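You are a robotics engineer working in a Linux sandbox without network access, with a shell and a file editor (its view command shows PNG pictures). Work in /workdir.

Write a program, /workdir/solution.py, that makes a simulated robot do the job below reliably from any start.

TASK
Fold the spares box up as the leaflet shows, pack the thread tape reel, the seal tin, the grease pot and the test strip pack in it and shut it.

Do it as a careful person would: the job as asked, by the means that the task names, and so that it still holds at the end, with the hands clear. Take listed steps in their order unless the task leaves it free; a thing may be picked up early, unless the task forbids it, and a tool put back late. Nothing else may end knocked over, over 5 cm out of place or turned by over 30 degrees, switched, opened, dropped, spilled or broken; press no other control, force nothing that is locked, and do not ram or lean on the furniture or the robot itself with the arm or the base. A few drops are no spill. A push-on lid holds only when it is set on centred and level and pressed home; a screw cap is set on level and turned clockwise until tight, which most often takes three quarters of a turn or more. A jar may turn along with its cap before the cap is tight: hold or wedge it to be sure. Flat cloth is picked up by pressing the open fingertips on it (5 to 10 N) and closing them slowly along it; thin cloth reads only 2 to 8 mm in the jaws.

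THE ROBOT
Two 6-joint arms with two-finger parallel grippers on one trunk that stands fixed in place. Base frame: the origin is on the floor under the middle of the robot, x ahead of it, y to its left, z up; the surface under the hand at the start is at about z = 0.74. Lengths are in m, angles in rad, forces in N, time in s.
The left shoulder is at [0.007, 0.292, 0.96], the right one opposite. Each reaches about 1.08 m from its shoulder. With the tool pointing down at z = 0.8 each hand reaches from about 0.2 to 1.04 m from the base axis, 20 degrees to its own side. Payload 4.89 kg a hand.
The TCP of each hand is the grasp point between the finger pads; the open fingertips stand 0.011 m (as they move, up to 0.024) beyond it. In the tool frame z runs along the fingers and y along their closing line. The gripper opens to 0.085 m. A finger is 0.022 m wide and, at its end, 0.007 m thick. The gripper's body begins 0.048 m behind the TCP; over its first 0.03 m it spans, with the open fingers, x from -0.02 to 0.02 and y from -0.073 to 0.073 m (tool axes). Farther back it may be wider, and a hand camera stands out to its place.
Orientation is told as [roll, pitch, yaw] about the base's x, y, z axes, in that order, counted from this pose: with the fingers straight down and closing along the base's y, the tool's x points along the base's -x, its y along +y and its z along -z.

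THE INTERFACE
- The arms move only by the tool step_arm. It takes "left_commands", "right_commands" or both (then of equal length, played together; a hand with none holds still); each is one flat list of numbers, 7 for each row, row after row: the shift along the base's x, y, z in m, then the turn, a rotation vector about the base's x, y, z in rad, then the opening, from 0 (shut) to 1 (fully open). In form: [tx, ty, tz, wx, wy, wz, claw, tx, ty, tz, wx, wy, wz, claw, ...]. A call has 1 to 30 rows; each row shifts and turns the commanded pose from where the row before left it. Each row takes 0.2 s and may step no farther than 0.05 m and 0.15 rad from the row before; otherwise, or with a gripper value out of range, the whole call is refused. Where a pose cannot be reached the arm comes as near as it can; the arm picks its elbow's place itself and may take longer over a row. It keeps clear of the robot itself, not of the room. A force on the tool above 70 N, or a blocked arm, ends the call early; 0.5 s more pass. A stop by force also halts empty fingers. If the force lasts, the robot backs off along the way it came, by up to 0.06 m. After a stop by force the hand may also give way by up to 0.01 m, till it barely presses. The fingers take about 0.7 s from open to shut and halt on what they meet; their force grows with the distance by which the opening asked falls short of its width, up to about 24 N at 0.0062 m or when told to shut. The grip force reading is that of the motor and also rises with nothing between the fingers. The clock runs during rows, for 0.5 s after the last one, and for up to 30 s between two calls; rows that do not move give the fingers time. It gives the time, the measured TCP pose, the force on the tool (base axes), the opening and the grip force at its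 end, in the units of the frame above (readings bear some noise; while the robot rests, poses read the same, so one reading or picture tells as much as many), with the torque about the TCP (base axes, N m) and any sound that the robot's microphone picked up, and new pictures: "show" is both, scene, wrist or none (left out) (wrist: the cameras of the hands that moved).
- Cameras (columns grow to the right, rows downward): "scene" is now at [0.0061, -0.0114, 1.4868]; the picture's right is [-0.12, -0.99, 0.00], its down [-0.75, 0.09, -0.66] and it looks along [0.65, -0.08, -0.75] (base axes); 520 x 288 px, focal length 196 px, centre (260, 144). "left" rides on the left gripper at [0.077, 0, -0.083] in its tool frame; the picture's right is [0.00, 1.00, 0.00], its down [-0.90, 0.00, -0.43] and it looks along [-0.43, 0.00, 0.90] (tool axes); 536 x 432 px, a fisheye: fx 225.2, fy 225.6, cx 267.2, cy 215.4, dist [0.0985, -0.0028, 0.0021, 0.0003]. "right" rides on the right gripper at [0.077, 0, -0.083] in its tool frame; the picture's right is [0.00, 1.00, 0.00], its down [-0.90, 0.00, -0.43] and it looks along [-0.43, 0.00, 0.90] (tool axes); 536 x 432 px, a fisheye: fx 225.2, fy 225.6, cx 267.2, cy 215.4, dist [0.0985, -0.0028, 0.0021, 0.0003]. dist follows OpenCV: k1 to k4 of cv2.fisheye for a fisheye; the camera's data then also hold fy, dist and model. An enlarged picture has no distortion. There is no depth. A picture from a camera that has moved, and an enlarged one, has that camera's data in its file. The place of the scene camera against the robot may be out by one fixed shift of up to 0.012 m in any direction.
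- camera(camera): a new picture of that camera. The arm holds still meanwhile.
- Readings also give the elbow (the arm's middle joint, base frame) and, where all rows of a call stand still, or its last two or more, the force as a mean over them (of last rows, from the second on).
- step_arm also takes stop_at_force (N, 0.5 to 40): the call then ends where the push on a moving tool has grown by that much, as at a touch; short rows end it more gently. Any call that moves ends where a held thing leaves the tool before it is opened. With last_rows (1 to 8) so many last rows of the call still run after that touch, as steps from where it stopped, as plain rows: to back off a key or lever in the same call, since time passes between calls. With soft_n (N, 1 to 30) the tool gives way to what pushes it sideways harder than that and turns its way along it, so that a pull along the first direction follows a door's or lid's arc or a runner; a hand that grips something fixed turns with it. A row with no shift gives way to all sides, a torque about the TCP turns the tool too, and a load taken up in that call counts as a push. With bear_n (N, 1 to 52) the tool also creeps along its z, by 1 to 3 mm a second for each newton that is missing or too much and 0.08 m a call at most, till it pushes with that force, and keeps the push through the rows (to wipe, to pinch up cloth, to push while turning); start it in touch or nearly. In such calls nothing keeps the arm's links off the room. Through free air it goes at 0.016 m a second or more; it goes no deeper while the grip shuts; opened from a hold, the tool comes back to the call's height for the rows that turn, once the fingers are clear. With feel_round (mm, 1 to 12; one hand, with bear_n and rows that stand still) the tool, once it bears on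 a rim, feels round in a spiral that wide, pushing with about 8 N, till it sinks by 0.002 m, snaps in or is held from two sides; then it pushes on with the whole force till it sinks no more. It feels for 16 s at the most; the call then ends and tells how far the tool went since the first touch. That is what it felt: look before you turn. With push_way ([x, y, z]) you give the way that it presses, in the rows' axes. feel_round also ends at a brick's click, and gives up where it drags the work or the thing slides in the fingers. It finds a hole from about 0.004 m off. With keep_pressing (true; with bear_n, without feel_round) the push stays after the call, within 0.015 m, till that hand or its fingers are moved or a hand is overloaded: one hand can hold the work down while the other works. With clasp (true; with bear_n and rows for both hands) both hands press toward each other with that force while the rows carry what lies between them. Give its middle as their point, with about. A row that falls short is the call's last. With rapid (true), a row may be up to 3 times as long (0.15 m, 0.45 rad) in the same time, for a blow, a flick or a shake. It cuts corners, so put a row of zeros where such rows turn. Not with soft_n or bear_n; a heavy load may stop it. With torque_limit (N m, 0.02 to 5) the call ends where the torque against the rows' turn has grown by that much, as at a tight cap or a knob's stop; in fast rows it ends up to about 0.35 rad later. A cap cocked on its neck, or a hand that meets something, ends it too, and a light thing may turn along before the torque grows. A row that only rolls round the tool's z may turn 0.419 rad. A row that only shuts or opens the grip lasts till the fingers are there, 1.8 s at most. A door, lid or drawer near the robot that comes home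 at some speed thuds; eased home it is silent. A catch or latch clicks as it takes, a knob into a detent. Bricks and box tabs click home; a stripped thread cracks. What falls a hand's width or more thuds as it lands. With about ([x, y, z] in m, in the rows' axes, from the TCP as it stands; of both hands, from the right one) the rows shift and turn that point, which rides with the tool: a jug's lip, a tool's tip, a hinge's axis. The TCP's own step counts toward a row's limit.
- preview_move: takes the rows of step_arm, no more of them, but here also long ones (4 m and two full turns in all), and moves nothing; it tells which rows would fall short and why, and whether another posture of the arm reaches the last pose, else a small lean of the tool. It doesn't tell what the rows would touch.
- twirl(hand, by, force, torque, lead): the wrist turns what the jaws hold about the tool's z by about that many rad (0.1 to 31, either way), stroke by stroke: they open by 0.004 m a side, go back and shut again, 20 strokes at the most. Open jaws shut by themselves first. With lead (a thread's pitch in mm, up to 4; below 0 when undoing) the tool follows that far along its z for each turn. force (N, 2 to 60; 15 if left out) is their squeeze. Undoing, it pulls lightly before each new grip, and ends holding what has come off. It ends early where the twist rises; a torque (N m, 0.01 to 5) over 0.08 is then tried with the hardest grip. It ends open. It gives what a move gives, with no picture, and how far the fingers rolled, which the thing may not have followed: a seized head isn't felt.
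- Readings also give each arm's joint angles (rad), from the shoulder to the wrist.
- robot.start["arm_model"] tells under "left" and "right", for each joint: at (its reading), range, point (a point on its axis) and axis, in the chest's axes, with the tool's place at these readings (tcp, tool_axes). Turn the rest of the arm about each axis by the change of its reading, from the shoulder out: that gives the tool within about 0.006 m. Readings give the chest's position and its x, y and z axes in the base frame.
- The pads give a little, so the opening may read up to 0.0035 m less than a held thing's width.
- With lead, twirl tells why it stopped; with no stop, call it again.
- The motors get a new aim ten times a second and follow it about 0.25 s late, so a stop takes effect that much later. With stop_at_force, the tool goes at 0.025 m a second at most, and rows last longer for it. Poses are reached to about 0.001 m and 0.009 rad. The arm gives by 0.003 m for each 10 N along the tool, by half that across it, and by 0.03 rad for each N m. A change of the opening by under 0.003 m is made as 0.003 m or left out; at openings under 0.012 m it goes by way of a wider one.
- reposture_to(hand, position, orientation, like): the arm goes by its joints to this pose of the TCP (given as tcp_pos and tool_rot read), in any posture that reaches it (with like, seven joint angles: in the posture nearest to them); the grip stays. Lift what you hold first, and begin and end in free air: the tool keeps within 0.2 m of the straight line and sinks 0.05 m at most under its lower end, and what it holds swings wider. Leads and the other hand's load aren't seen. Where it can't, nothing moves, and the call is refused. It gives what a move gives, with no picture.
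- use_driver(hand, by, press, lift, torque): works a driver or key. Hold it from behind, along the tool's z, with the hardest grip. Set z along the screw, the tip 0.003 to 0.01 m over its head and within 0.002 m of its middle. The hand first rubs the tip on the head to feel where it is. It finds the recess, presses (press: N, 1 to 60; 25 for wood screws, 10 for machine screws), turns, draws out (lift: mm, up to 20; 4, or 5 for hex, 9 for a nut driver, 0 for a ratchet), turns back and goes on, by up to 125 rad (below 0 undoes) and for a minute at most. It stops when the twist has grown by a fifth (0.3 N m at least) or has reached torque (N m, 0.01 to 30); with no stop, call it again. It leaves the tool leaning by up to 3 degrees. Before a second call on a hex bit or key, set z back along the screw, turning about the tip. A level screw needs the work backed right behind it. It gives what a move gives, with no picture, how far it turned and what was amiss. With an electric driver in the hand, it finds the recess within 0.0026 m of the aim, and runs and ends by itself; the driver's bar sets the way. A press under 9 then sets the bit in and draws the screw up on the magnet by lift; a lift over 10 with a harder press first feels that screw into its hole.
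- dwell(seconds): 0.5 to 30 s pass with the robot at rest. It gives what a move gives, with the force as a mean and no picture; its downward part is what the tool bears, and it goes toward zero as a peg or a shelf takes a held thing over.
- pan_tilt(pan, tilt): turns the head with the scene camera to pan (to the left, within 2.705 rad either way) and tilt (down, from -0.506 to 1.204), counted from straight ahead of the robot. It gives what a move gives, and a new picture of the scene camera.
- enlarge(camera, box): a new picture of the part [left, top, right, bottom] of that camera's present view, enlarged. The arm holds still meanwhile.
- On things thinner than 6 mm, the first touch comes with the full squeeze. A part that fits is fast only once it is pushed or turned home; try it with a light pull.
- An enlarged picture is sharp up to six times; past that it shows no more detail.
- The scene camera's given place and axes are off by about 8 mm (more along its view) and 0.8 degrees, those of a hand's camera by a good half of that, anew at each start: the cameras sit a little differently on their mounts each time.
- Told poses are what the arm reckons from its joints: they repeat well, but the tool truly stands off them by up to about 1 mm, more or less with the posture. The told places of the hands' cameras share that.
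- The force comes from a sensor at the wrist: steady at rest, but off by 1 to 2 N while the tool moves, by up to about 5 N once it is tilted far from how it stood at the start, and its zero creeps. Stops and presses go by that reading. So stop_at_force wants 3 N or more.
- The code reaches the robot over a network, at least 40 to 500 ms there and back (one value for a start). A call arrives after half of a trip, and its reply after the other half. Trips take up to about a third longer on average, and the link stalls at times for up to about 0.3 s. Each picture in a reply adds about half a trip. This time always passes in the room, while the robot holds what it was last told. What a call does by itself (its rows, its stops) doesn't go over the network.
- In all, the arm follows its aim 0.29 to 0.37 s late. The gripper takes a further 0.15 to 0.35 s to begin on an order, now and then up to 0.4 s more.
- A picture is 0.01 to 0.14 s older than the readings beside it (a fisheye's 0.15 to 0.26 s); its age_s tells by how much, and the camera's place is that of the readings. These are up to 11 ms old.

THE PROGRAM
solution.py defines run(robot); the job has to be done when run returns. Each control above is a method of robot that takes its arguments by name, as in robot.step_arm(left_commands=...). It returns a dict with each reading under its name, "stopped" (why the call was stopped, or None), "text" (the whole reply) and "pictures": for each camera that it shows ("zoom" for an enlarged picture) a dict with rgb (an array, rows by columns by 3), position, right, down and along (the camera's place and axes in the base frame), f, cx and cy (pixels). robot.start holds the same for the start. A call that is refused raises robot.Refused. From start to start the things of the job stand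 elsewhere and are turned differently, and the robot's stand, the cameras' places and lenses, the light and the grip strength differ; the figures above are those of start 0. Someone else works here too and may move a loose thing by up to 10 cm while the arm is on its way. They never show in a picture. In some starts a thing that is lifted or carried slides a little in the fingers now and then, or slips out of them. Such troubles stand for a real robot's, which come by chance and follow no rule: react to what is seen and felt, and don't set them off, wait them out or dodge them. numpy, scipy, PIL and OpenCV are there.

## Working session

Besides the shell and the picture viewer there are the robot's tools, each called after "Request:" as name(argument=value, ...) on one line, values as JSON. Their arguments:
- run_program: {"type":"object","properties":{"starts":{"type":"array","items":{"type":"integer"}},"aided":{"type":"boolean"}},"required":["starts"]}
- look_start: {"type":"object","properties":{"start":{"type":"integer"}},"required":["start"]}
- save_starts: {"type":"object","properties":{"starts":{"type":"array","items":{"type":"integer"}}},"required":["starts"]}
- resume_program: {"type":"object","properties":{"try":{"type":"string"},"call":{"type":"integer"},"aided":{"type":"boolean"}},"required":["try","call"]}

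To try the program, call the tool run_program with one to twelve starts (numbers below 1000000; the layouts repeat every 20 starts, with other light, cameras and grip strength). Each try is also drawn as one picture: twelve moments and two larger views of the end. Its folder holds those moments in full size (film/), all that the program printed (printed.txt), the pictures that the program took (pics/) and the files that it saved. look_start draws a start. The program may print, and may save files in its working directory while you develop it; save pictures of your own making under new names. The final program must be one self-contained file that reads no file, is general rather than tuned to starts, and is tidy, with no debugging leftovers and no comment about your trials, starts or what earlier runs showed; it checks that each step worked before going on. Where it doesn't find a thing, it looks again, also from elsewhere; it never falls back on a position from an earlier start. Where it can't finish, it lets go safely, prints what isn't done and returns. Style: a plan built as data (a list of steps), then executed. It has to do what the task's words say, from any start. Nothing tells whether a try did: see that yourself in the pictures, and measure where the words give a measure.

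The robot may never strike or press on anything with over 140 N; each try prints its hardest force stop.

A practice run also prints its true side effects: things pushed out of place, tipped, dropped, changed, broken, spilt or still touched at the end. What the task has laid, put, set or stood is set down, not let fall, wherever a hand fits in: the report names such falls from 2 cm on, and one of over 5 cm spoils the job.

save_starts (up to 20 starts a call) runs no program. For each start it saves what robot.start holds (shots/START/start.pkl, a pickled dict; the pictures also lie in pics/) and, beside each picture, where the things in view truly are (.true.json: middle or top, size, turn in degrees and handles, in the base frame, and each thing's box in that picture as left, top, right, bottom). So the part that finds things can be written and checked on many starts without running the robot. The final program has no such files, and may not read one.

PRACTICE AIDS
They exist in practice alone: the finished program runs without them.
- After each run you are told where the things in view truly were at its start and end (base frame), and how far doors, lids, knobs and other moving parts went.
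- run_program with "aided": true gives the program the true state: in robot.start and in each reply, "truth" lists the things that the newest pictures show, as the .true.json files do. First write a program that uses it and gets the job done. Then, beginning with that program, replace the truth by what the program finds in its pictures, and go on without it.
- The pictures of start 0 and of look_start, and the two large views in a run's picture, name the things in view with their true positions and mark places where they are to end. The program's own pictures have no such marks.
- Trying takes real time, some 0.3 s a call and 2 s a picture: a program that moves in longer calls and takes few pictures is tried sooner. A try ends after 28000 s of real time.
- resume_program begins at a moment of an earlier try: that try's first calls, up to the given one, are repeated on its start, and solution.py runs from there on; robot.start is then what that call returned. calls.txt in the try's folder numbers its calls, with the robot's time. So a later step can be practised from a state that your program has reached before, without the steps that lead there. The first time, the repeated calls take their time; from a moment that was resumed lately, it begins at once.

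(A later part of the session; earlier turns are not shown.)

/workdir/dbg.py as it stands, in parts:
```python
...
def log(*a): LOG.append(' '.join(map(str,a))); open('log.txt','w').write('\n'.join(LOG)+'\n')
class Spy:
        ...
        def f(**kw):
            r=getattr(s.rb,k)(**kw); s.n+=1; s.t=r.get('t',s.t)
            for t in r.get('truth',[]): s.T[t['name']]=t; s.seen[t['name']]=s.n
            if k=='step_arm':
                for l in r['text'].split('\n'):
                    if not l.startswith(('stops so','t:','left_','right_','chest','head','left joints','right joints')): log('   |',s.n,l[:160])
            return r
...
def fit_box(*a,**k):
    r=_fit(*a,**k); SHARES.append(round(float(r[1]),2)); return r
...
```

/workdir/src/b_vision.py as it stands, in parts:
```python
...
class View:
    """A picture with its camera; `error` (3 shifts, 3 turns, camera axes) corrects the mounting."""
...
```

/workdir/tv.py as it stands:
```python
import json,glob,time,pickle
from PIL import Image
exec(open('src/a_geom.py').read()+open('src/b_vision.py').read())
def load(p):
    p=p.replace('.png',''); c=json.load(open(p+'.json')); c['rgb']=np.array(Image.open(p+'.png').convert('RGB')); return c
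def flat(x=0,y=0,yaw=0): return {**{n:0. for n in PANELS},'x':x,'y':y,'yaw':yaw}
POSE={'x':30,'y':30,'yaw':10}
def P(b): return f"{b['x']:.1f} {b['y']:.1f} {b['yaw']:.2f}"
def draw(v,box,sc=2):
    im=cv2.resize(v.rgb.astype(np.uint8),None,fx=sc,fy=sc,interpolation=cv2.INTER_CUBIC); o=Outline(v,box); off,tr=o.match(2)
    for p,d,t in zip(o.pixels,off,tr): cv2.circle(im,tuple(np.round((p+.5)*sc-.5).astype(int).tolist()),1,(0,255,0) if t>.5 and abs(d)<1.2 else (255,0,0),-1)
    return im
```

Request:
run_program(starts=[9,5,17,14,0], aided=true)

```text
start 9: the program ran to its end; ended at 440 s after 219 calls; force stops 0; side effects: none; picture: runs/041_start9/film.png
truly, at the start (base frame, m): spares box middle [0.627, 0.001, 0.741], turned 0.0 degrees; thread tape reel middle [0.667, -0.489, 0.752], turned 63.0 degrees; spares box inside top [0.627, 0.002, 0.743], turned 0.0 degrees; seal tin middle [0.709, -0.404, 0.753], turned 63.0 degrees; grease pot middle [0.577, -0.445, 0.753], turned 63.0 degrees; test strip pack middle [0.615, -0.357, 0.752], turned 63.0 degrees; spares box left side middle [0.522, 0.001, 0.741], turned to -0.0 degrees (shut 90.0, open 0.0); spares box left front ear middle [0.522, -0.096, 0.741], turned to -0.0 degrees (shut 90.0, open 0.0); spares box left back ear middle [0.523, 0.096, 0.741], turned to 0.0 degrees (shut 90.0, open 0.0); spares box front wall middle [0.627, -0.095, 0.741], turned to -0.0 degrees (shut 90.0, open 0.0); spares box wall top middle [0.627, -0.121, 0.741], turned to -0.0 degrees (shut 90.0, open 0.0); spares box inner wall middle [0.626, -0.148, 0.741], turned to 0.0 degrees (shut 90.0, open 0.0); spares box back wall middle [0.628, 0.096, 0.741], turned to -0.0 degrees (shut 90.0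, open 0.0); spares box left lid wing middle [0.533, 0.189, 0.741], turned to 0.0 degrees (shut 90.0, open 0.0); spares box right side middle [0.732, 0.0, 0.741], turned to -0.0 degrees (shut 90.0, open 0.0); spares box right front ear middle [0.732, -0.097, 0.741], turned to -0.0 degrees (shut 90.0, open 0.0)
truly, at the end (base frame, m): spares box middle [0.59, -0.034, 0.741], turned -2.0 degrees; thread tape reel middle [0.667, -0.489, 0.752], turned 63.0 degrees; spares box inside top [0.59, -0.033, 0.743], turned -2.0 degrees; seal tin middle [0.709, -0.404, 0.753], turned 63.0 degrees; grease pot middle [0.577, -0.445, 0.753], turned 63.0 degrees; test strip pack middle [0.615, -0.357, 0.752], turned 63.0 degrees; spares box lid flap middle [0.597, 0.168, 0.877], turned to 66.0 degrees (shut 90.0, open 0.0); spares box wall top middle [0.587, -0.103, 0.789], turned to 87.1 degrees (shut 90.0, open 0.0); spares box front wall middle [0.587, -0.106, 0.765], turned to 89.4 degrees (shut 90.0, open 0.0); spares box inner wall middle [0.587, -0.099, 0.766], turned to 92.0 degrees (shut 90.0, open 0.0); spares box lid middle [0.596, 0.123, 0.816], turned to 0.3 degrees (shut 90.0, open 0.0); spares box right lid wing middle [0.671, 0.111, 0.831], turned to 93.6 degrees (shut 90.0, open 0.0); spares box left lid wing middle [0.519, 0.117, 0.831], turned to 92.8 degrees (shut 90.0, open 0.0); goods tray middle [0.627, -0.413, 0.745], turned 63.0 degrees; spares box right side middle [0.672, -0.037, 0.765], turned to 89.1 degrees (shut 90.0, open 0.0); spares box left side middle [0.508, -0.031, 0.765], turned to 89.1 degrees (shut 90.0, open 0.0)
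truly, parts that move: spares box left side turns from 90 (shut) to 0 (open) degrees: -0 at the start, -0 to 142.8 on the way, 89.1 at the end; spares box left front ear turns from 90 (shut) to 0 (open) degrees: -0 at the start, -18.7 to 140.3 on the way, 89.6 at the end; spares box left back ear turns from 90 (shut) to 0 (open) degrees: 0 at the start, -18.7 to 162.2 on the way, 93.3 at the end; spares box front wall turns from 90 (shut) to 0 (open) degrees: -0 at the start, -0 to 90.6 on the way, 89.4 at the end; spares box wall top turns from 90 (shut) to 0 (open) degrees: -0 at the start, -0 to 87.6 on the way, 87.1 at the end; spares box inner wall turns from 90 (shut) to 0 (open) degrees: 0 at the start, 0 to 127.9 on the way, 92 at the end; spares box back wall turns from 90 (shut) to 0 (open) degrees: -0 at the start, -0.6 to 89.4 on the way, 89.4 at the end; spares box left lid wing turns from 90 (shut) to 0 (open) degrees: 0 at the start, 0 to 163.8 on the way, 92.8 at the end
raise the back wall: the box does not look as it should
raise the back wall: the box does not look as it should
raise the back wall: the back wall stands at 89 degrees
FAILED raise the back wall

start 5: the program ran to its end; ended at 259 s after 154 calls; force stops 0; side effects: none; picture: runs/041_start5/film.png
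truly, at the start (base frame, m): spares box middle [0.708, -0.026, 0.741], turned -81.0 degrees; thread tape reel middle [0.746, -0.47, 0.752], turned 5.0 degrees; spares box inside top [0.709, -0.026, 0.743], turned -81.0 degrees; seal tin middle [0.841, -0.462, 0.753], turned 5.0 degrees; grease pot middle [0.737, -0.371, 0.753], turned 5.0 degrees; test strip pack middle [0.831, -0.357, 0.752], turned 5.0 degrees; spares box left front ear middle [0.595, 0.062, 0.741], turned to -0.0 degrees (shut 90.0, open 0.0); spares box left side middle [0.691, 0.077, 0.741], turned to -0.0 degrees (shut 90.0, open 0.0); spares box front wall middle [0.614, -0.042, 0.741], turned to -0.0 degrees (shut 90.0, open 0.0); spares box wall top middle [0.587, -0.046, 0.741], turned to -0.0 degrees (shut 90.0, open 0.0); spares box inner wall middle [0.561, -0.05, 0.741], turned to 0.0 degrees (shut 90.0, open 0.0); spares box left back ear middle [0.784, 0.092, 0.741], turned to 0.0 degrees (shut 90.0, open 0.0); spares box back wall middle [0.802, -0.011, 0.741], turned to -0.0 degrees (shut 90.0, open 0.0); spares box right front ear middle [0.628, -0.146, 0.741], turned to -0.0 degrees (shut 90.0, open 0.0); spares box right side middle [0.724, -0.13, 0.741], turned to -0.0 degrees (shut 90.0, open 0.0); spares box left lid wing middle [0.878, 0.097, 0.741], turned to 0.0 degrees (shut 90.0, open 0.0)
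truly, at the end (base frame, m): spares box middle [0.668, -0.003, 0.742], turned 1.0 degrees; thread tape reel middle [0.746, -0.47, 0.752], turned 5.0 degrees; spares box inside top [0.668, -0.001, 0.743], turned 1.0 degrees; seal tin middle [0.841, -0.462, 0.753], turned 5.0 degrees; grease pot middle [0.737, -0.371, 0.753], turned 5.0 degrees; test strip pack middle [0.831, -0.357, 0.752], turned 5.0 degrees; spares box inner wall middle [0.669, -0.081, 0.792], turned to 73.4 degrees (shut 90.0, open 0.0); spares box left front ear middle [0.613, -0.076, 0.768], turned to 82.2 degrees (shut 90.0, open 0.0); spares box wall top middle [0.669, -0.103, 0.782], turned to 38.7 degrees (shut 90.0, open 0.0); spares box front wall middle [0.669, -0.089, 0.76], turned to 52.1 degrees (shut 90.0, open 0.0); spares box left side middle [0.583, -0.004, 0.765], turned to 83.2 degrees (shut 90.0, open 0.0); spares box right front ear middle [0.724, -0.075, 0.768], turned to 81.9 degrees (shut 90.0, open 0.0); spares box left back ear middle [0.609, 0.063, 0.768], turned to 92.8 degrees (shut 90.0, open 0.0); spares box right side middle [0.752, -0.002, 0.765], turned to 83.0 degrees (shut 90.0, open 0.0); spares box right back ear middle [0.725, 0.065, 0.768], turned to 91.9 degrees (shut 90.0, open 0.0); spares box back wall middle [0.667, 0.092, 0.742], turned to 0.0 degrees (shut 90.0, open 0.0)
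truly, parts that move: spares box left front ear turns from 90 (shut) to 0 (open) degrees: -0 at the start, -17.9 to 141.2 on the way, 82.2 at the end; spares box left side turns from 90 (shut) to 0 (open) degrees: -0 at the start, -0 to 142.5 on the way, 83.2 at the end; spares box front wall turns from 90 (shut) to 0 (open) degrees: -0 at the start, -0 to 90.6 on the way, 52.1 at the end; spares box wall top turns from 90 (shut) to 0 (open) degrees: -0 at the start, -0 to 74.7 on the way, 38.7 at the end; spares box inner wall turns from 90 (shut) to 0 (open) degrees: 0 at the start, 0 to 126.7 on the way, 73.4 at the end; spares box left back ear turns from 90 (shut) to 0 (open) degrees: 0 at the start, -17.9 to 162.1 on the way, 92.8 at the end; spares box back wall turns from 90 (shut) to 0 (open) degrees: -0 at the start, -0.7 to 1.6 on the way, 0 at the end; spares box right front ear turns from 90 (shut) to 0 (open) degrees: -0 at the start, -11.7 to 140.7 on the way, 81.9 at the end
roll the inner wall over and lock its tabs: the box does not look as it should
roll the inner wall over and lock its tabs: the holding hand did not come to rest on the card
roll the inner wall over and lock its tabs: the holding hand did not come to rest on the card
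FAILED roll the inner wall over and lock its tabs

start 17: the program ran to its end; ended at 282 s after 156 calls; force stops 0; side effects: none; picture: runs/041_start17/film.png
truly, at the start (base frame, m): spares box middle [0.785, -0.015, 0.741], turned 41.0 degrees; thread tape reel middle [0.715, -0.282, 0.752], turned -135.0 degrees; spares box inside top [0.783, -0.014, 0.743], turned 41.0 degrees; seal tin middle [0.648, -0.349, 0.753], turned -135.0 degrees; grease pot middle [0.786, -0.353, 0.753], turned -135.0 degrees; test strip pack middle [0.722, -0.423, 0.752], turned -135.0 degrees; spares box lid flap middle [0.609, 0.191, 0.741], turned to 0.0 degrees (shut 90.0, open 0.0); spares box lid middle [0.664, 0.126, 0.741], turned to 0.0 degrees (shut 90.0, open 0.0); spares box left lid wing middle [0.59, 0.067, 0.741], turned to 0.0 degrees (shut 90.0, open 0.0); goods tray middle [0.729, -0.367, 0.745], turned -135.0 degrees; spares box right lid wing middle [0.734, 0.19, 0.741], turned to 0.0 degrees (shut 90.0, open 0.0); spares box back wall middle [0.723, 0.057, 0.741], turned to -0.0 degrees (shut 90.0, open 0.0); spares box left back ear middle [0.643, -0.011, 0.741], turned to 0.0 degrees (shut 90.0, open 0.0); spares box right back ear middle [0.803, 0.125, 0.741], turned to 0.0 degrees (shut 90.0, open 0.0); spares box left side middle [0.705, -0.083, 0.741], turned to -0.0 degrees (shut 90.0, open 0.0); spares box right side middle [0.864, 0.053, 0.741], turned to -0.0 degrees (shut 90.0, open 0.0)
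truly, at the end (base frame, m): spares box middle [0.679, 0.036, 0.742], turned 3.0 degrees; thread tape reel middle [0.715, -0.282, 0.752], turned -135.0 degrees; spares box inside top [0.679, 0.037, 0.743], turned 3.0 degrees; seal tin middle [0.648, -0.349, 0.753], turned -135.0 degrees; grease pot middle [0.786, -0.353, 0.753], turned -135.0 degrees; test strip pack middle [0.722, -0.423, 0.752], turned -135.0 degrees; spares box inner wall middle [0.687, -0.113, 0.744], turned to 5.3 degrees (shut 90.0, open 0.0); spares box wall top middle [0.685, -0.086, 0.742], turned to 0.8 degrees (shut 90.0, open 0.0); spares box front wall middle [0.684, -0.06, 0.741], turned to -0.0 degrees (shut 90.0, open 0.0); spares box right front ear middle [0.741, -0.035, 0.77], turned to 78.9 degrees (shut 90.0, open 0.0); spares box left front ear middle [0.626, -0.041, 0.769], turned to 78.9 degrees (shut 90.0, open 0.0); spares box lid flap middle [0.666, 0.306, 0.742], turned to 0.1 degrees (shut 90.0, open 0.0); spares box lid middle [0.67, 0.221, 0.741], turned to 0.0 degrees (shut 90.0, open 0.0); spares box right lid wing middle [0.764, 0.228, 0.742], turned to 0.2 degrees (shut 90.0, open 0.0); spares box left lid wing middle [0.575, 0.219, 0.742], turned to 0.2 degrees (shut 90.0, open 0.0); goods tray middle [0.729, -0.367, 0.745], turned -135.0 degrees
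truly, parts that move: spares box lid flap turns from 90 (shut) to 0 (open) degrees: 0 at the start, 0 to 0.1 on the way, 0.1 at the end; spares box lid turns from 90 (shut) to 0 (open) degrees: 0 at the start, 0 to 0.1 on the way, 0 at the end; spares box left lid wing turns from 90 (shut) to 0 (open) degrees: 0 at the start, 0 to 0.2 on the way, 0.2 at the end; spares box right lid wing turns from 90 (shut) to 0 (open) degrees: 0 at the start, 0 to 0.2 on the way, 0.2 at the end; spares box back wall turns from 90 (shut) to 0 (open) degrees: -0 at the start, -0.2 to -0 on the way, -0 at the end; spares box left back ear turns from 90 (shut) to 0 (open) degrees: 0 at the start, -17.1 to 161.3 on the way, 92.6 at the end; spares box right back ear turns from 90 (shut) to 0 (open) degrees: 0 at the start, -11.2 to 162.8 on the way, 93.3 at the end; spares box left side turns from 90 (shut) to 0 (open) degrees: -0 at the start, -0 to 142.2 on the way, 81.3 at the end
fold the inner wall: the inner wall stands at 2 degrees
fold the inner wall: the inner wall stands at 5 degrees
fold the inner wall: the inner wall stands at 5 degrees
FAILED fold the inner wall

start 14: the program ran to its end; ended at 414 s after 244 calls; force stops 2, the hardest at 99 N; side effects: none; picture: runs/041_start14/film.png
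truly, at the start (base frame, m): spares box middle [0.516, 0.036, 0.741], turned -43.0 degrees; thread tape reel middle [0.609, -0.39, 0.752], turned 59.0 degrees; spares box inside top [0.518, 0.037, 0.743], turned -43.0 degrees; seal tin middle [0.658, -0.308, 0.753], turned 59.0 degrees; grease pot middle [0.524, -0.339, 0.753], turned 59.0 degrees; test strip pack middle [0.568, -0.255, 0.752], turned 59.0 degrees; goods tray middle [0.575, -0.311, 0.745], turned 59.0 degrees; spares box back wall middle [0.581, 0.105, 0.741], turned to -0.0 degrees (shut 90.0, open 0.0); spares box left back ear middle [0.504, 0.176, 0.741], turned to 0.0 degrees (shut 90.0, open 0.0); spares box left side middle [0.439, 0.107, 0.741], turned to -0.0 degrees (shut 90.0, open 0.0); spares box right back ear middle [0.658, 0.034, 0.741], turned to 0.0 degrees (shut 90.0, open 0.0); spares box lid middle [0.642, 0.171, 0.741], turned to 0.0 degrees (shut 90.0, open 0.0); spares box right side middle [0.593, -0.036, 0.741], turned to -0.0 degrees (shut 90.0, open 0.0); spares box left lid wing middle [0.575, 0.238, 0.741], turned to 0.0 degrees (shut 90.0, open 0.0); spares box front wall middle [0.452, -0.034, 0.741], turned to -0.0 degrees (shut 90.0, open 0.0); spares box right lid wing middle [0.714, 0.109, 0.741], turned to 0.0 degrees (shut 90.0, open 0.0)
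truly, at the end (base frame, m): spares box middle [0.528, 0.087, 0.741], turned -1.0 degrees; thread tape reel middle [0.609, -0.39, 0.752], turned 59.0 degrees; spares box inside top [0.528, 0.089, 0.743], turned -1.0 degrees; seal tin middle [0.658, -0.308, 0.753], turned 59.0 degrees; grease pot middle [0.524, -0.339, 0.753], turned 59.0 degrees; test strip pack middle [0.568, -0.255, 0.752], turned 59.0 degrees; spares box lid flap middle [0.532, 0.331, 0.819], turned to 63.4 degrees (shut 90.0, open 0.0); spares box wall top middle [0.527, 0.018, 0.789], turned to 78.8 degrees (shut 90.0, open 0.0); spares box front wall middle [0.527, 0.015, 0.765], turned to 89.5 degrees (shut 90.0, open 0.0); spares box lid middle [0.531, 0.266, 0.779], turned to -0.2 degrees (shut 90.0, open 0.0); spares box right lid wing middle [0.607, 0.262, 0.796], turned to 93.8 degrees (shut 90.0, open 0.0); spares box left lid wing middle [0.455, 0.264, 0.796], turned to 92.9 degrees (shut 90.0, open 0.0); spares box right side middle [0.61, 0.085, 0.765], turned to 88.8 degrees (shut 90.0, open 0.0); spares box left side middle [0.446, 0.088, 0.765], turned to 88.8 degrees (shut 90.0, open 0.0); goods tray middle [0.575, -0.311, 0.745], turned 59.0 degrees; spares box back wall middle [0.53, 0.181, 0.749], turned to 19.2 degrees (shut 90.0, open 0.0)
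truly, parts that move: spares box back wall turns from 90 (shut) to 0 (open) degrees: -0 at the start, -1 to 19.2 on the way, 19.2 at the end; spares box left back ear turns from 90 (shut) to 0 (open) degrees: 0 at the start, -22.9 to 162 on the way, 92.7 at the end; spares box left side turns from 90 (shut) to 0 (open) degrees: -0 at the start, -0 to 144.4 on the way, 88.8 at the end; spares box right back ear turns from 90 (shut) to 0 (open) degrees: 0 at the start, -13.9 to 161.6 on the way, 92.5 at the end; spares box lid turns from 90 (shut) to 0 (open) degrees: 0 at the start, -0.2 to 3.2 on the way, -0.2 at the end; spares box right side turns from 90 (shut) to 0 (open) degrees: -0 at the start, -0 to 141.2 on the way, 88.8 at the end; spares box left lid wing turns from 90 (shut) to 0 (open) degrees: 0 at the start, 0 to 163.1 on the way, 92.9 at the end; spares box front wall turns from 90 (shut) to 0 (open) degrees: -0 at the start, -0.1 to 90.6 on the way, 89.5 at the end
fold the near wing: the arm was stopped (stopped in row 2 (left hand): the force on the tool passed its limit at 75 N (the readings are from after the stop); the commanded pose is now the measured one)
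fold the near wing: the arm was stopped (stopped in row 4 (left hand): the force on the tool passed its limit at 99 N (the readings are from after the stop); the commanded pose is now the measured one)
raise the back wall: the back wall stands at -0 degrees
raise the back wall: the box does not look as it should
raise the back wall: the box does not look as it should
FAILED raise the back wall

start 0: the program ran to its end; ended at 273 s after 166 calls; force stops 0; side effects: sb box front is still touched; sb box inner is still touched; picture: runs/041_start0/film.png
truly, at the start (base frame, m): spares box middle [0.702, 0.008, 0.741], turned -17.0 degrees; thread tape reel middle [0.589, -0.273, 0.752], turned -86.0 degrees; spares box inside top [0.703, 0.009, 0.743], turned -17.0 degrees; seal tin middle [0.595, -0.368, 0.753], turned -86.0 degrees; grease pot middle [0.688, -0.266, 0.753], turned -86.0 degrees; test strip pack middle [0.7, -0.361, 0.752], turned -86.0 degrees; spares box left side middle [0.602, 0.039, 0.741], turned to -0.0 degrees (shut 90.0, open 0.0); spares box left back ear middle [0.63, 0.129, 0.741], turned to 0.0 degrees (shut 90.0, open 0.0); spares box back wall middle [0.73, 0.099, 0.741], turned to -0.0 degrees (shut 90.0, open 0.0); spares box left front ear middle [0.573, -0.055, 0.741], turned to -0.0 degrees (shut 90.0, open 0.0); spares box front wall middle [0.674, -0.083, 0.741], turned to -0.0 degrees (shut 90.0, open 0.0); spares box wall top middle [0.667, -0.109, 0.741], turned to -0.0 degrees (shut 90.0, open 0.0); spares box right side middle [0.803, -0.023, 0.741], turned to -0.0 degrees (shut 90.0, open 0.0); spares box inner wall middle [0.659, -0.134, 0.741], turned to 0.0 degrees (shut 90.0, open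 0.0); spares box left lid wing middle [0.667, 0.215, 0.741], turned to 0.0 degrees (shut 90.0, open 0.0); spares box right back ear middle [0.831, 0.067, 0.741], turned to 0.0 degrees (shut 90.0, open 0.0)
truly, at the end (base frame, m): spares box middle [0.629, 0.094, 0.742], turned 2.0 degrees; thread tape reel middle [0.589, -0.273, 0.752], turned -86.0 degrees; spares box inside top [0.629, 0.096, 0.743], turned 2.0 degrees; grease pot middle [0.688, -0.266, 0.753], turned -86.0 degrees; test strip pack middle [0.7, -0.361, 0.752], turned -86.0 degrees; spares box left front ear middle [0.579, 0.024, 0.766], turned to 90.0 degrees (shut 90.0, open 0.0); spares box wall top middle [0.632, 0.026, 0.791], turned to 52.8 degrees (shut 90.0, open 0.0); spares box inner wall middle [0.631, 0.03, 0.769], turned to 123.3 degrees (shut 90.0, open 0.0); spares box front wall middle [0.632, 0.023, 0.765], turned to 90.6 degrees (shut 90.0, open 0.0); spares box left side middle [0.547, 0.092, 0.766], turned to 88.2 degrees (shut 90.0, open 0.0); spares box right side middle [0.712, 0.097, 0.766], turned to 88.2 degrees (shut 90.0, open 0.0); spares box left back ear middle [0.572, 0.16, 0.767], turned to 92.5 degrees (shut 90.0, open 0.0); spares box right back ear middle [0.683, 0.163, 0.767], turned to 92.4 degrees (shut 90.0, open 0.0); spares box back wall middle [0.626, 0.19, 0.742], turned to -0.7 degrees (shut 90.0, open 0.0); spares box lid middle [0.624, 0.28, 0.742], turned to 0.1 degrees (shut 90.0, open 0.0); spares box left lid wing middle [0.529, 0.28, 0.742], turned to 0.1 degrees (shut 90.0, open 0.0)
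truly, parts that move: spares box left side turns from 90 (shut) to 0 (open) degrees: -0 at the start, -0 to 146.7 on the way, 88.2 at the end; spares box left back ear turns from 90 (shut) to 0 (open) degrees: 0 at the start, -27.9 to 162 on the way, 92.5 at the end; spares box back wall turns from 90 (shut) to 0 (open) degrees: -0 at the start, -0.8 to 1.6 on the way, -0.7 at the end; spares box left front ear turns from 90 (shut) to 0 (open) degrees: -0 at the start, -27.9 to 140.3 on the way, 90 at the end; spares box front wall turns from 90 (shut) to 0 (open) degrees: -0 at the start, -0 to 90.6 on the way, 90.6 at the end; spares box wall top turns from 90 (shut) to 0 (open) degrees: -0 at the start, -0 to 59.8 on the way, 52.8 at the end; spares box right side turns from 90 (shut) to 0 (open) degrees: -0 at the start, -0 to 141.9 on the way, 88.2 at the end; spares box inner wall turns from 90 (shut) to 0 (open) degrees: 0 at the start, 0 to 126.9 on the way, 123.3 at the end
fold the near side: the near side stands at 11 degrees
roll the inner wall over and lock its tabs: the wall top stands at 48 degrees
roll the inner wall over and lock its tabs: the holding hand did not come to rest on the card
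roll the inner wall over and lock its tabs: the holding hand did not come to rest on the card
FAILED roll the inner wall over and lock its tabs
```

```bash
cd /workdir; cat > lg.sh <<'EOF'
#!/bin/sh
# lg.sh run start fromstep tostep
awk -v a=$3 -v b=$4 '/^STEP/{p=($2>=a&&$2<=b)} p' runs/$1_start$2/log.txt | sed 's/^  *//' | cut -c1-${5:-190}
EOF
chmod +x lg.sh; grep -v '^      #' runs/041_start9/log.txt | sed 's/^  *//' | cut -c1-200
```

```text
STEP 0 find the blank and the spares #1 t0
end[0.45] #6 at 627 1 0 err 19.9 -4.5 -0.2
STEP 1 turn the blank square #6 t0
end[0.46, 0.47] #13 at 601 -25 0 err 19.1 -3.8 0.0
STEP 2 measure the blank #13 t16
end[0.51, 0.9] #21 at 601 -25 0 err 0.3 -1.7 -0.3
STEP 3 fold the near side #21 t24
look[0.72, 0.73] #26 at 601 -25 0 err 0.2 -1.8 -0.3
look[0.36, 0.35] #39 at 604 -25 -1 err -1.7 -2.5 -0.2 LS=83(91) LFE=-6(0) LBE=-6(0)
OVERRIDE ['near side']
STEP 4 fold the far side #39 t62
look[0.48, 0.52] #52 at 601 -25 0 err 0.2 -2.0 -0.0 LS=83 RS=82 LFE=-6(0) LBE=-6(0)
STEP 5 fold the far back ear in #52 t91
look[0.53, 0.59] #58 at 601 -25 0 err 0.2 -2.1 0.0 LS=83 RS=79 LFE=-6(0) LBE=-6(0) RBE=93
STEP 6 fold the near back ear in #58 t105
look[0.45, 0.51] #64 at 601 -25 0 err -0.9 -2.2 -0.3 LS=80 RS=79 LFE=-6(0) LBE=93(3) RBE=93
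OVERRIDE ['near back ear']
STEP 7 fold the far front ear in #64 t119
look[0.51, 0.51] #70 at 599 -26 0 err 0.5 -1.9 -0.2 LS=80 RS=79 LFE=-6(0) LBE=93 RBE=93
look[0.48, 0.49] #76 at 600 -26 0 err -0.4 -1.8 -0.2 LS=80 RS=80 LFE=-6(0) RFE=80 LBE=93 RBE=93
STEP 8 fold the near front ear in #76 t146
look[0.5, 0.51] #82 at 600 -26 0 err -0.4 -1.9 -0.2 LS=82 RS=80 LFE=80 RFE=80 LBE=93 RBE=93
STEP 9 fold the inner wall #82 t161
look[0.52, 0.53] #87 at 598 -26 0 err 0.3 -1.7 -0.2 LS=82 RS=80 LFE=80 RFE=80 LBE=93 RBE=93
look[0.4, 0.47] #100 at 598 -26 0 err 0.5 -1.2 -0.2 LS=82 RS=80 LFE=80 RFE=80 LBE=93 RBE=93 IW=74
STEP 10 raise the front wall #100 t197
look[0.44, 0.45] #105 at 597 -25 0 err 0.2 -1.7 -0.2 LS=82 RS=80 LFE=80 RFE=80 LBE=93 RBE=93 IW=74
look[0.44, 0.48] #113 at 597 -25 0 err 0.2 -1.0 -0.3 LS=79 RS=78 LFE=80 RFE=80 LBE=93 RBE=93 FW=42 IW=75
STEP 11 roll the inner wall over and lock its tabs #113 t220
| 116 stopped in row 13 (right hand): the held thing left the tool; the commanded pose is now the measured one
| 121 heard: click, click
look[0.4, 0.54] #126 at 599 -26 0 err -0.2 -1.6 -0.4 LS=89 RS=89 LFE=90(80) RFE=90(81) LBE=93 RBE=93 FW=89 WT=87(-3) IW=92(69)
OVERRIDE ['near front ear', 'far front ear', 'wall top', 'inner wall']
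STEP 12 fold the near wing #126 t253
look[0.48, 0.51] #131 at 599 -26 0 err -0.2 -1.6 -0.4 LS=89 RS=89 LFE=90 RFE=90 LBE=93 RBE=93 FW=89 WT=87 IW=92
look[0.42, 0.43] #144 at 599 -26 -2 err -0.3 -1.1 0.2 LS=89 RS=89 LFE=90 RFE=90 LBE=93 RBE=93 FW=89 WT=87 IW=92 LW=96
STEP 13 fold the far wing #144 t290
look[0.5, 0.54] #157 at 597 -26 -1 err 0.6 -1.8 -0.1 LS=89 RS=89 LFE=90(94) RFE=90 LBE=93 RBE=93 FW=89 WT=87 IW=92 LW=96 RW=94(102)
OVERRIDE ['far wing']
STEP 14 fold the flap #157 t320
look[0.33, 0.37] #170 at 597 -28 -1 err 0.8 -1.2 -0.1 LS=89 RS=89 LFE=90(93) RFE=90 LBE=93 RBE=93 FW=89 WT=87 IW=92 LW=96 RW=94 FL=66
STEP 15 raise the back wall #170 t352
look[0.37, 0.39] #175 at 596 -27 -1 err 0.7 -1.8 0.1 LS=89 RS=89 LFE=90(94) RFE=90 LBE=93 RBE=93 FW=89 WT=87 IW=92 LW=96 RW=94 FL=66
look[0.25, 0.17, 0.12, 0.14] #186 at 597 -27 -1 err 2.8 65.2 -2.8 LS=89 RS=89 LFE=90(95) RFE=90 LBE=93 RBE=93 FW=89 WT=87 IW=92 BW=-0(35) LW=93(98) RW=94 FL=66
OVERRIDE ['y', 'back wall']
look[0.28, 0.39, 0.3, 0.31] #193 at 594 -30 -2 err 0.0 -1.3 0.7 LS=89 RS=89 LFE=90(95) RFE=90 LBE=93 RBE=93 FW=89 WT=87 IW=92 LW=93(98) RW=94 FL=66
look[0.25, 0.21, 0.05, 0.06] #199 at 594 -30 -2 err -104.0 69.9 3.6 LS=89 RS=89 LFE=90(94) RFE=90 LBE=93 RBE=93 FW=89 WT=87 IW=92 BW=21(-0) LW=93(97) RW=94 FL=66
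OVERRIDE ['x', 'y', 'yaw', 'back wall']
look[0.41, 0.49] #205 at 592 -33 -2 err 0.3 -0.8 0.2 LS=89 RS=89 LFE=90(94) RFE=90 LBE=93 RBE=93 FW=89 WT=87 IW=92 BW=21 LW=93 RW=94 FL=66
look[0.44, 0.46] #210 at 592 -33 -2 err 0.6 -0.1 0.2 LS=89 RS=89 LFE=90(94) RFE=90 LBE=93 RBE=93 FW=89 WT=87 IW=92 BW=21 LW=93 RW=94 FL=66
look[0.39, 0.47] #216 at 592 -33 -2 err 0.5 0.2 0.2 LS=89 RS=89 LFE=90(94) RFE=90 LBE=93 RBE=93 FW=89 WT=87 IW=92 BW=89(42) LID=6(0) LW=93 RW=94 FL=66
OVERRIDE ['back wall']
```

```bash
cd /workdir && ./lg.sh 041 9 15 15 120 | grep -v OVERRIDE; cat > lk.py <<'EOF'
import sys,os
exec(open('tv.py').read())
def get(run):
    d=glob.glob(f'runs/{run}')[0]; L=pickle.load(open(d+'/looks.pkl','rb')); fs=sorted(glob.glob(d+'/pics/*.png')); 
    tri=[fs[i:i+3] for i in range(len(fs)-2) if [f.split('_')[-1] for f in fs[i:i+3]]==['zoom.png','left.png','right.png'] and not (i+3<len(fs) and fs[i+3].endswith('left.png'))]
    tri=tri[-len(L):]; assert len(tri)==len(L),(len(tri),len(L))
    for l,t in zip(L,tri): l['files']=t
    return L
def views(l,E=None): return [View(load(f),(E or l['before']['errors'])[c]) for f,c in zip(l['files'],('scene','left','right'))]
if __name__=='__main__':
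    L=get(sys.argv[1]); rows=[]
    for n in sys.argv[2:]:
        l=min(L,key=lambda l:abs(l['n']+3-int(n))); V=views(l); b=fit_box(V,l['truth'] or l['before']['box'],POSE)[0]
        ims=[draw(v,b,1.2) for v in V]; h=max(i.shape[0] for i in ims); rows.append(np.hstack([np.pad(i,((0,h-i.shape[0]),(0,0),(0,0))) for i in ims]))
    w=max(r.shape[1] for r in rows); Image.fromarray(np.vstack([np.pad(r,((0,0),(0,w-r.shape[1]),(0,0))) for r in rows])).save('v/a.png')
EOF
python3 lk.py 041_start9 39 64 126
```

```text
STEP 15 raise the back wall #170 t352
#172 R[-2.0,5.4,7.4] F[-3,0,42] o0
look[0.37, 0.39] #175 at 596 -27 -1 err 0.7 -1.8 0.1 LS=89 RS=89 LFE=90(94) RFE=90 LBE=93 RBE=93 FW=89 WT=87 IW=92 LW=96
#178 L[-76.8,185.0,15.0] F[-4,1,3] o3
#179 L[-76.0,125.6,102.1] F[-2,3,0] o3
#180 L[-75.6,169.3,62.3] F[-2,2,2] o3
look[0.25, 0.17, 0.12, 0.14] #186 at 597 -27 -1 err 2.8 65.2 -2.8 LS=89 RS=89 LFE=90(95) RFE=90 LBE=93 RBE=93 FW=89 WT=8
#187 R[-2.9,2.8,8.8] F[1,0,3] o12
look[0.28, 0.39, 0.3, 0.31] #193 at 594 -30 -2 err 0.0 -1.3 0.7 LS=89 RS=89 LFE=90(95) RFE=90 LBE=93 RBE=93 FW=89 WT=87 
#195 R[-2.8,4.7,7.6] F[-1,-2,40] o0
look[0.25, 0.21, 0.05, 0.06] #199 at 594 -30 -2 err -104.0 69.9 3.6 LS=89 RS=89 LFE=90(94) RFE=90 LBE=93 RBE=93 FW=89 WT
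#200 R[-2.3,3.0,8.9] F[-1,0,3] o12
look[0.41, 0.49] #205 at 592 -33 -2 err 0.3 -0.8 0.2 LS=89 RS=89 LFE=90(94) RFE=90 LBE=93 RBE=93 FW=89 WT=87 IW=92 BW=21
#207 R[-2.6,5.0,7.6] F[-1,0,40] o0
look[0.44, 0.46] #210 at 592 -33 -2 err 0.6 -0.1 0.2 LS=89 RS=89 LFE=90(94) RFE=90 LBE=93 RBE=93 FW=89 WT=87 IW=92 BW=21
#212 L[0.4,80.0,69.7] F[0,2,3] o0
look[0.39, 0.47] #216 at 592 -33 -2 err 0.5 0.2 0.2 LS=89 RS=89 LFE=90(94) RFE=90 LBE=93 RBE=93 FW=89 WT=87 IW=92 BW=89(
#217 R[-2.4,4.1,8.7] F[1,0,2] o12
```

View /workdir/v/a.png

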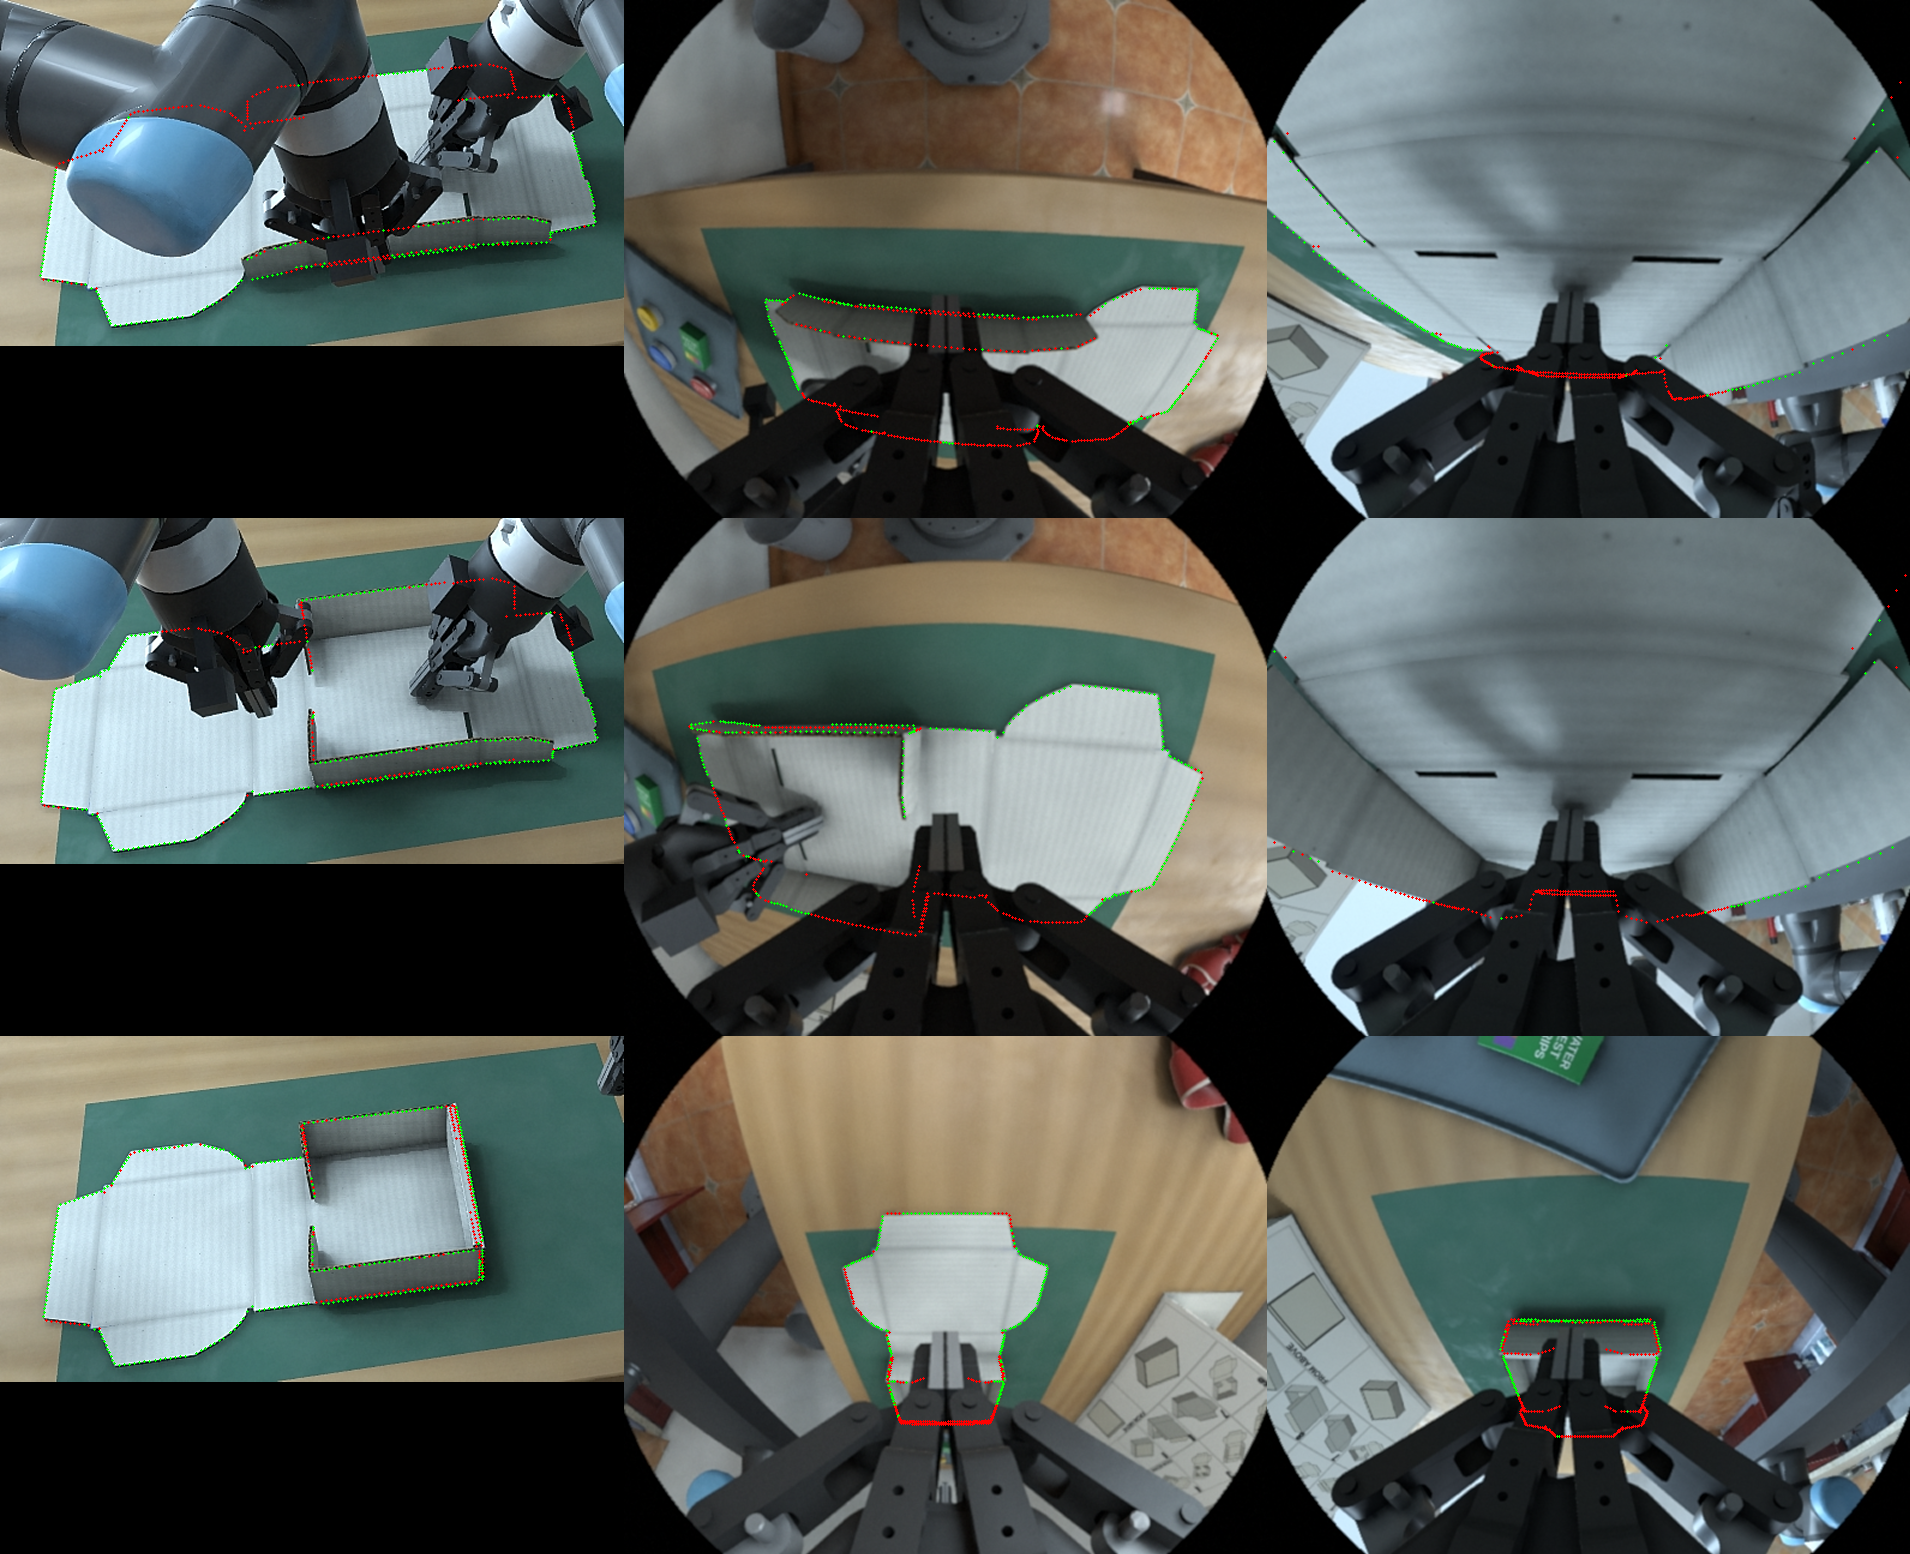

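```bash
cd /workdir && for s in 5 17 14 0; do ./lg.sh 041 $s 0 2 100 | grep end; done; echo; ./lg.sh 041 17 9 9 70 | head -22; echo; ./lg.sh 041 0 3 3 70 | head -12; echo;  ./lg.sh 041 14 12 12 70 | head -18; for s in 9 14 5 0; do echo "-- $s"; ./lg.sh 041 $s 10 11 70 | sed -n '/STEP 11/{x;p;x};h;/STEP 11/,$p' | head -13; done
```

```text
end[0.78] #6 at 708 -26 -81 err 2.9 -20.0 0.1
end[0.66, 0.74, 0.67, 0.74] #20 at 673 -6 -1 err 4.8 -21.0 0.8
end[0.86, 0.89] #28 at 673 -6 -1 err -0.2 -1.2 0.9
end[0.66] #6 at 785 -15 41 err 3.2 -5.9 -0.8
end[0.67, 0.52] #13 at 687 26 4 err 4.7 -5.8 -0.4
end[0.57, 0.9] #21 at 687 26 4 err 0.3 -1.1 -0.4
end[0.49] #6 at 516 36 -43 err -22.2 9.4 0.1
end[0.44, 0.52, 0.54, 0.55] #20 at 539 85 0 err -20.6 8.8 0.3
end[0.56, 0.84] #28 at 539 85 0 err 0.6 0.6 0.4
end[0.71] #6 at 702 8 -17 err -2.4 7.4 -0.4
end[0.62, 0.59] #13 at 624 97 1 err -3.0 8.3 -0.6
end[0.72, 0.89] #21 at 624 97 1 err -0.6 -1.3 -0.2

STEP 9 fold the inner wall #82 t147
#84 L[-2.4,-88.3,7.6] F[-2,1,34] o0
look[0.48, 0.5] #87 at 685 25 4 err -0.2 -1.5 -0.6 LS=81 RS=79 LFE=79 
#90 R[0.1,-190.3,-0.4] F[-2,-1,5] o0
#91 R[-0.0,-179.5,0.0] F[-3,-15,3] o0
#92 R[0.2,-179.1,0.0] F[-3,-16,3] o0
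#93 R[0.3,-179.0,1.2] F[0,-17,0] o0
#94 R[0.3,-172.2,24.7] F[-2,-16,4] o0
look[0.3, 0.44, 0.31, 0.46] #102 at 685 26 4 err -0.3 -1.4 -0.5 LS=81 
#103 L[-1.0,-88.8,8.8] F[-2,1,0] o12
look[0.6, 0.62] #108 at 682 29 3 err 0.5 -2.0 0.3 LS=81 RS=79 LFE=79 R
#110 L[-1.7,-88.2,7.5] F[-3,2,34] o0
look[0.5, 0.52] #113 at 682 29 3 err 0.5 -2.2 0.2 LS=81 RS=79 LFE=79(8
#116 R[-0.2,-190.5,-0.3] F[-1,-1,5] o0
#117 R[0.0,-179.3,-0.1] F[-3,-14,4] o0
#118 R[0.1,-179.2,-0.1] F[0,-17,2] o0
#119 R[0.1,-179.4,0.9] F[0,-16,0] o0
#120 R[0.1,-171.9,25.2] F[-2,-14,4] o0
look[0.31, 0.48] #127 at 682 29 3 err 0.5 -1.8 0.3 LS=81 RS=79 LFE=79(
#128 L[-0.9,-88.0,8.6] F[-2,1,0] o12
look[0.58, 0.61] #133 at 680 32 3 err 0.5 -1.3 -0.0 LS=81 RS=79 LFE=79
#135 L[-1.9,-87.4,7.6] F[-2,2,33] o0

STEP 3 fold the near side #21 t21
#23 R[-1.4,-24.5,7.9] F[0,-1,34] o0
look[0.68, 0.69] #26 at 624 97 1 err -0.7 -1.3 -0.2
#29 L[-147.9,17.8,0.3] F[-1,1,5] o0
#30 L[-136.4,18.7,0.3] F[-14,0,1] o0
#31 L[-134.8,18.9,0.4] F[-18,3,2] o0
#32 L[-134.5,19.1,2.6] F[-15,2,-1] o0
#33 L[-128.4,18.9,23.6] F[-17,3,4] o0
look[0.33, 0.5] #40 at 627 96 -1 err -0.9 -1.2 0.6 LS=11
#41 R[-1.5,-24.9,8.8] F[0,0,2] o12
look[0.68, 0.68] #46 at 623 92 -1 err -0.6 -1.5 0.0 LS=11
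#48 R[-1.0,-24.8,7.6] F[0,1,35] o0

STEP 12 fold the near wing #132 t222
| 133 right hand out of reach, approached as far as the arm can: row 2
#133 R[-28.6,-63.0,25.4] F[0,0,1] o10
#134 R[-28.7,-62.3,9.8] F[2,-5,32] o9
look[0.52, 0.56] #137 at 536 92 0 err 0.3 0.6 -0.2 LS=89 RS=89 LFE=90 
| 138 left hand out of reach, approached as far as the arm can: row 4 
| 138 the left forearm leant on something, up to 30 N
#138 L[35.3,-87.9,49.1] F[1,0,0] o0
| 139 left hand out of reach, approached as far as the arm can: row 1 
| 139 the left forearm leant on something, up to 28 N
#139 L[35.0,-88.4,49.0] F[1,0,0] o0
| 140 left hand out of reach, approached as far as the arm can: row 1 
| 140 the left forearm leant on something, up to 22 N
#140 L[34.7,-88.3,48.9] F[1,0,0] o0
| 141 the left forearm leant on something, up to 34 N
#141 L[47.7,-90.0,99.2] F[0,0,0] o0
#143 L[219.3,-88.9,98.5] F[0,0,0] o0
| 144 left hand out of reach, approached as far as the arm can: row 12
-- 9
look[0.44, 0.48] #113 at 597 -25 0 err 0.2 -1.0 -0.3 LS=79 RS=78 LFE=8
STEP 11 roll the inner wall over and lock its tabs #113 t220
#115 R[-29.9,-84.3,43.4] F[-1,-1,3] o50
| 116 stopped in row 13 (right hand): the held thing left the tool; th
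#117 R[-29.5,-56.1,36.0] F[0,-2,8] o33
#118 R[-29.4,-63.6,26.5] F[-2,9,26] o17
| 121 heard: click, click
#121 L[55.7,-67.3,51.6] F[-9,6,38] o0
look[0.4, 0.54] #126 at 599 -26 0 err -0.2 -1.6 -0.4 LS=89 RS=89 LFE=9
OVERRIDE ['near front ear', 'far front ear', 'wall top', 'inner wall']
-- 14
look[0.43, 0.48] #120 at 536 87 0 err 0.4 0.8 0.3 LS=79 RS=78 LFE=80 R
STEP 11 roll the inner wall over and lock its tabs #120 t194
#123 R[-28.4,-57.4,40.5] F[-2,-6,14] o36
#124 R[-28.4,-62.2,32.8] F[-5,8,35] o25
| 127 left hand out of reach, approached as far as the arm can: row 7 
#127 L[56.5,-66.9,51.8] F[-2,8,24] o0
| 128 heard: click, click
| 129 right hand out of reach, approached as far as the arm can: row 1
#129 L[54.8,-68.3,61.9] F[1,0,0] o0 R[-28.2,-70.0,25.4] F[0,0,-1] o19
look[0.41, 0.45] #132 at 536 85 0 err 1.3 1.0 -0.3 LS=89(76) RS=89(77)
OVERRIDE ['near side', 'far side', 'near front ear', 'far front ear', 
-- 5
look[0.46, 0.49] #121 at 670 -4 -1 err -0.6 -0.0 0.9 LS=79 RS=77 LFE=8
STEP 11 roll the inner wall over and lock its tabs #121 t200
| 124 stopped in row 13 (right hand): the held thing left the tool; th
#125 R[-30.3,-56.5,34.4] F[3,-4,3] o34
#126 R[-30.7,-64.1,24.6] F[-6,8,19] o18
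#129 L[55.6,-67.4,52.7] F[-7,4,37] o0
| 131 right hand out of reach, approached as far as the arm can: row 2
#131 L[55.0,-66.8,76.1] F[0,0,0] o0 R[-30.7,-67.1,57.4] F[1,0,-1] o20
look[0.23, 0.25, 0.23, 0.27] #135 at 668 -7 1 err 4.3 2.8 1.8 LS=87(78
OVERRIDE ['x', 'near side', 'far side', 'near front ear', 'far front e
#136 L[52.9,-69.4,76.2] F[0,0,0] o12 R[-32.6,-65.4,57.6] F[1,0,0] o32
#137 L[52.6,-64.1,95.4] F[0,0,0] o12 R[-32.6,-70.4,77.1] F[0,0,0] o32
| 138 left hand out of reach, approached as far as the arm can: row 2 
-- 0
look[0.44, 0.48] #133 at 620 94 -1 err -0.9 -0.8 0.4 LS=80 RS=78 LFE=8
STEP 11 roll the inner wall over and lock its tabs #133 t218
| 136 stopped in row 13 (right hand): the held thing left the tool; th
#138 R[-29.6,-61.4,28.4] F[-2,11,25] o24
| 141 left hand out of reach, approached as far as the arm can: row 2 
#141 L[54.8,-66.8,64.5] F[0,1,0] o0
| 143 right hand out of reach, approached as far as the arm can: row 1
#143 L[54.7,-66.9,84.9] F[0,0,0] o0 R[-30.1,-67.7,25.0] F[1,0,-1] o20
look[0.25, 0.32, 0.28, 0.34] #147 at 619 89 0 err 3.8 0.6 0.8 LS=88(78
OVERRIDE ['x', 'near side', 'near front ear', 'far front ear', 'wall t
#148 L[53.1,-64.7,84.9] F[-1,0,0] o12 R[-31.6,-63.3,25.0] F[1,0,0] o32
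#149 L[53.3,-59.2,103.8] F[0,0,0] o12 R[-32.2,-68.8,44.5] F[1,0,-2] o3
#150 L[45.1,-68.5,85.1] F[-1,0,0] o0 R[-27.3,-67.2,25.7] F[0,0,0] o11
```

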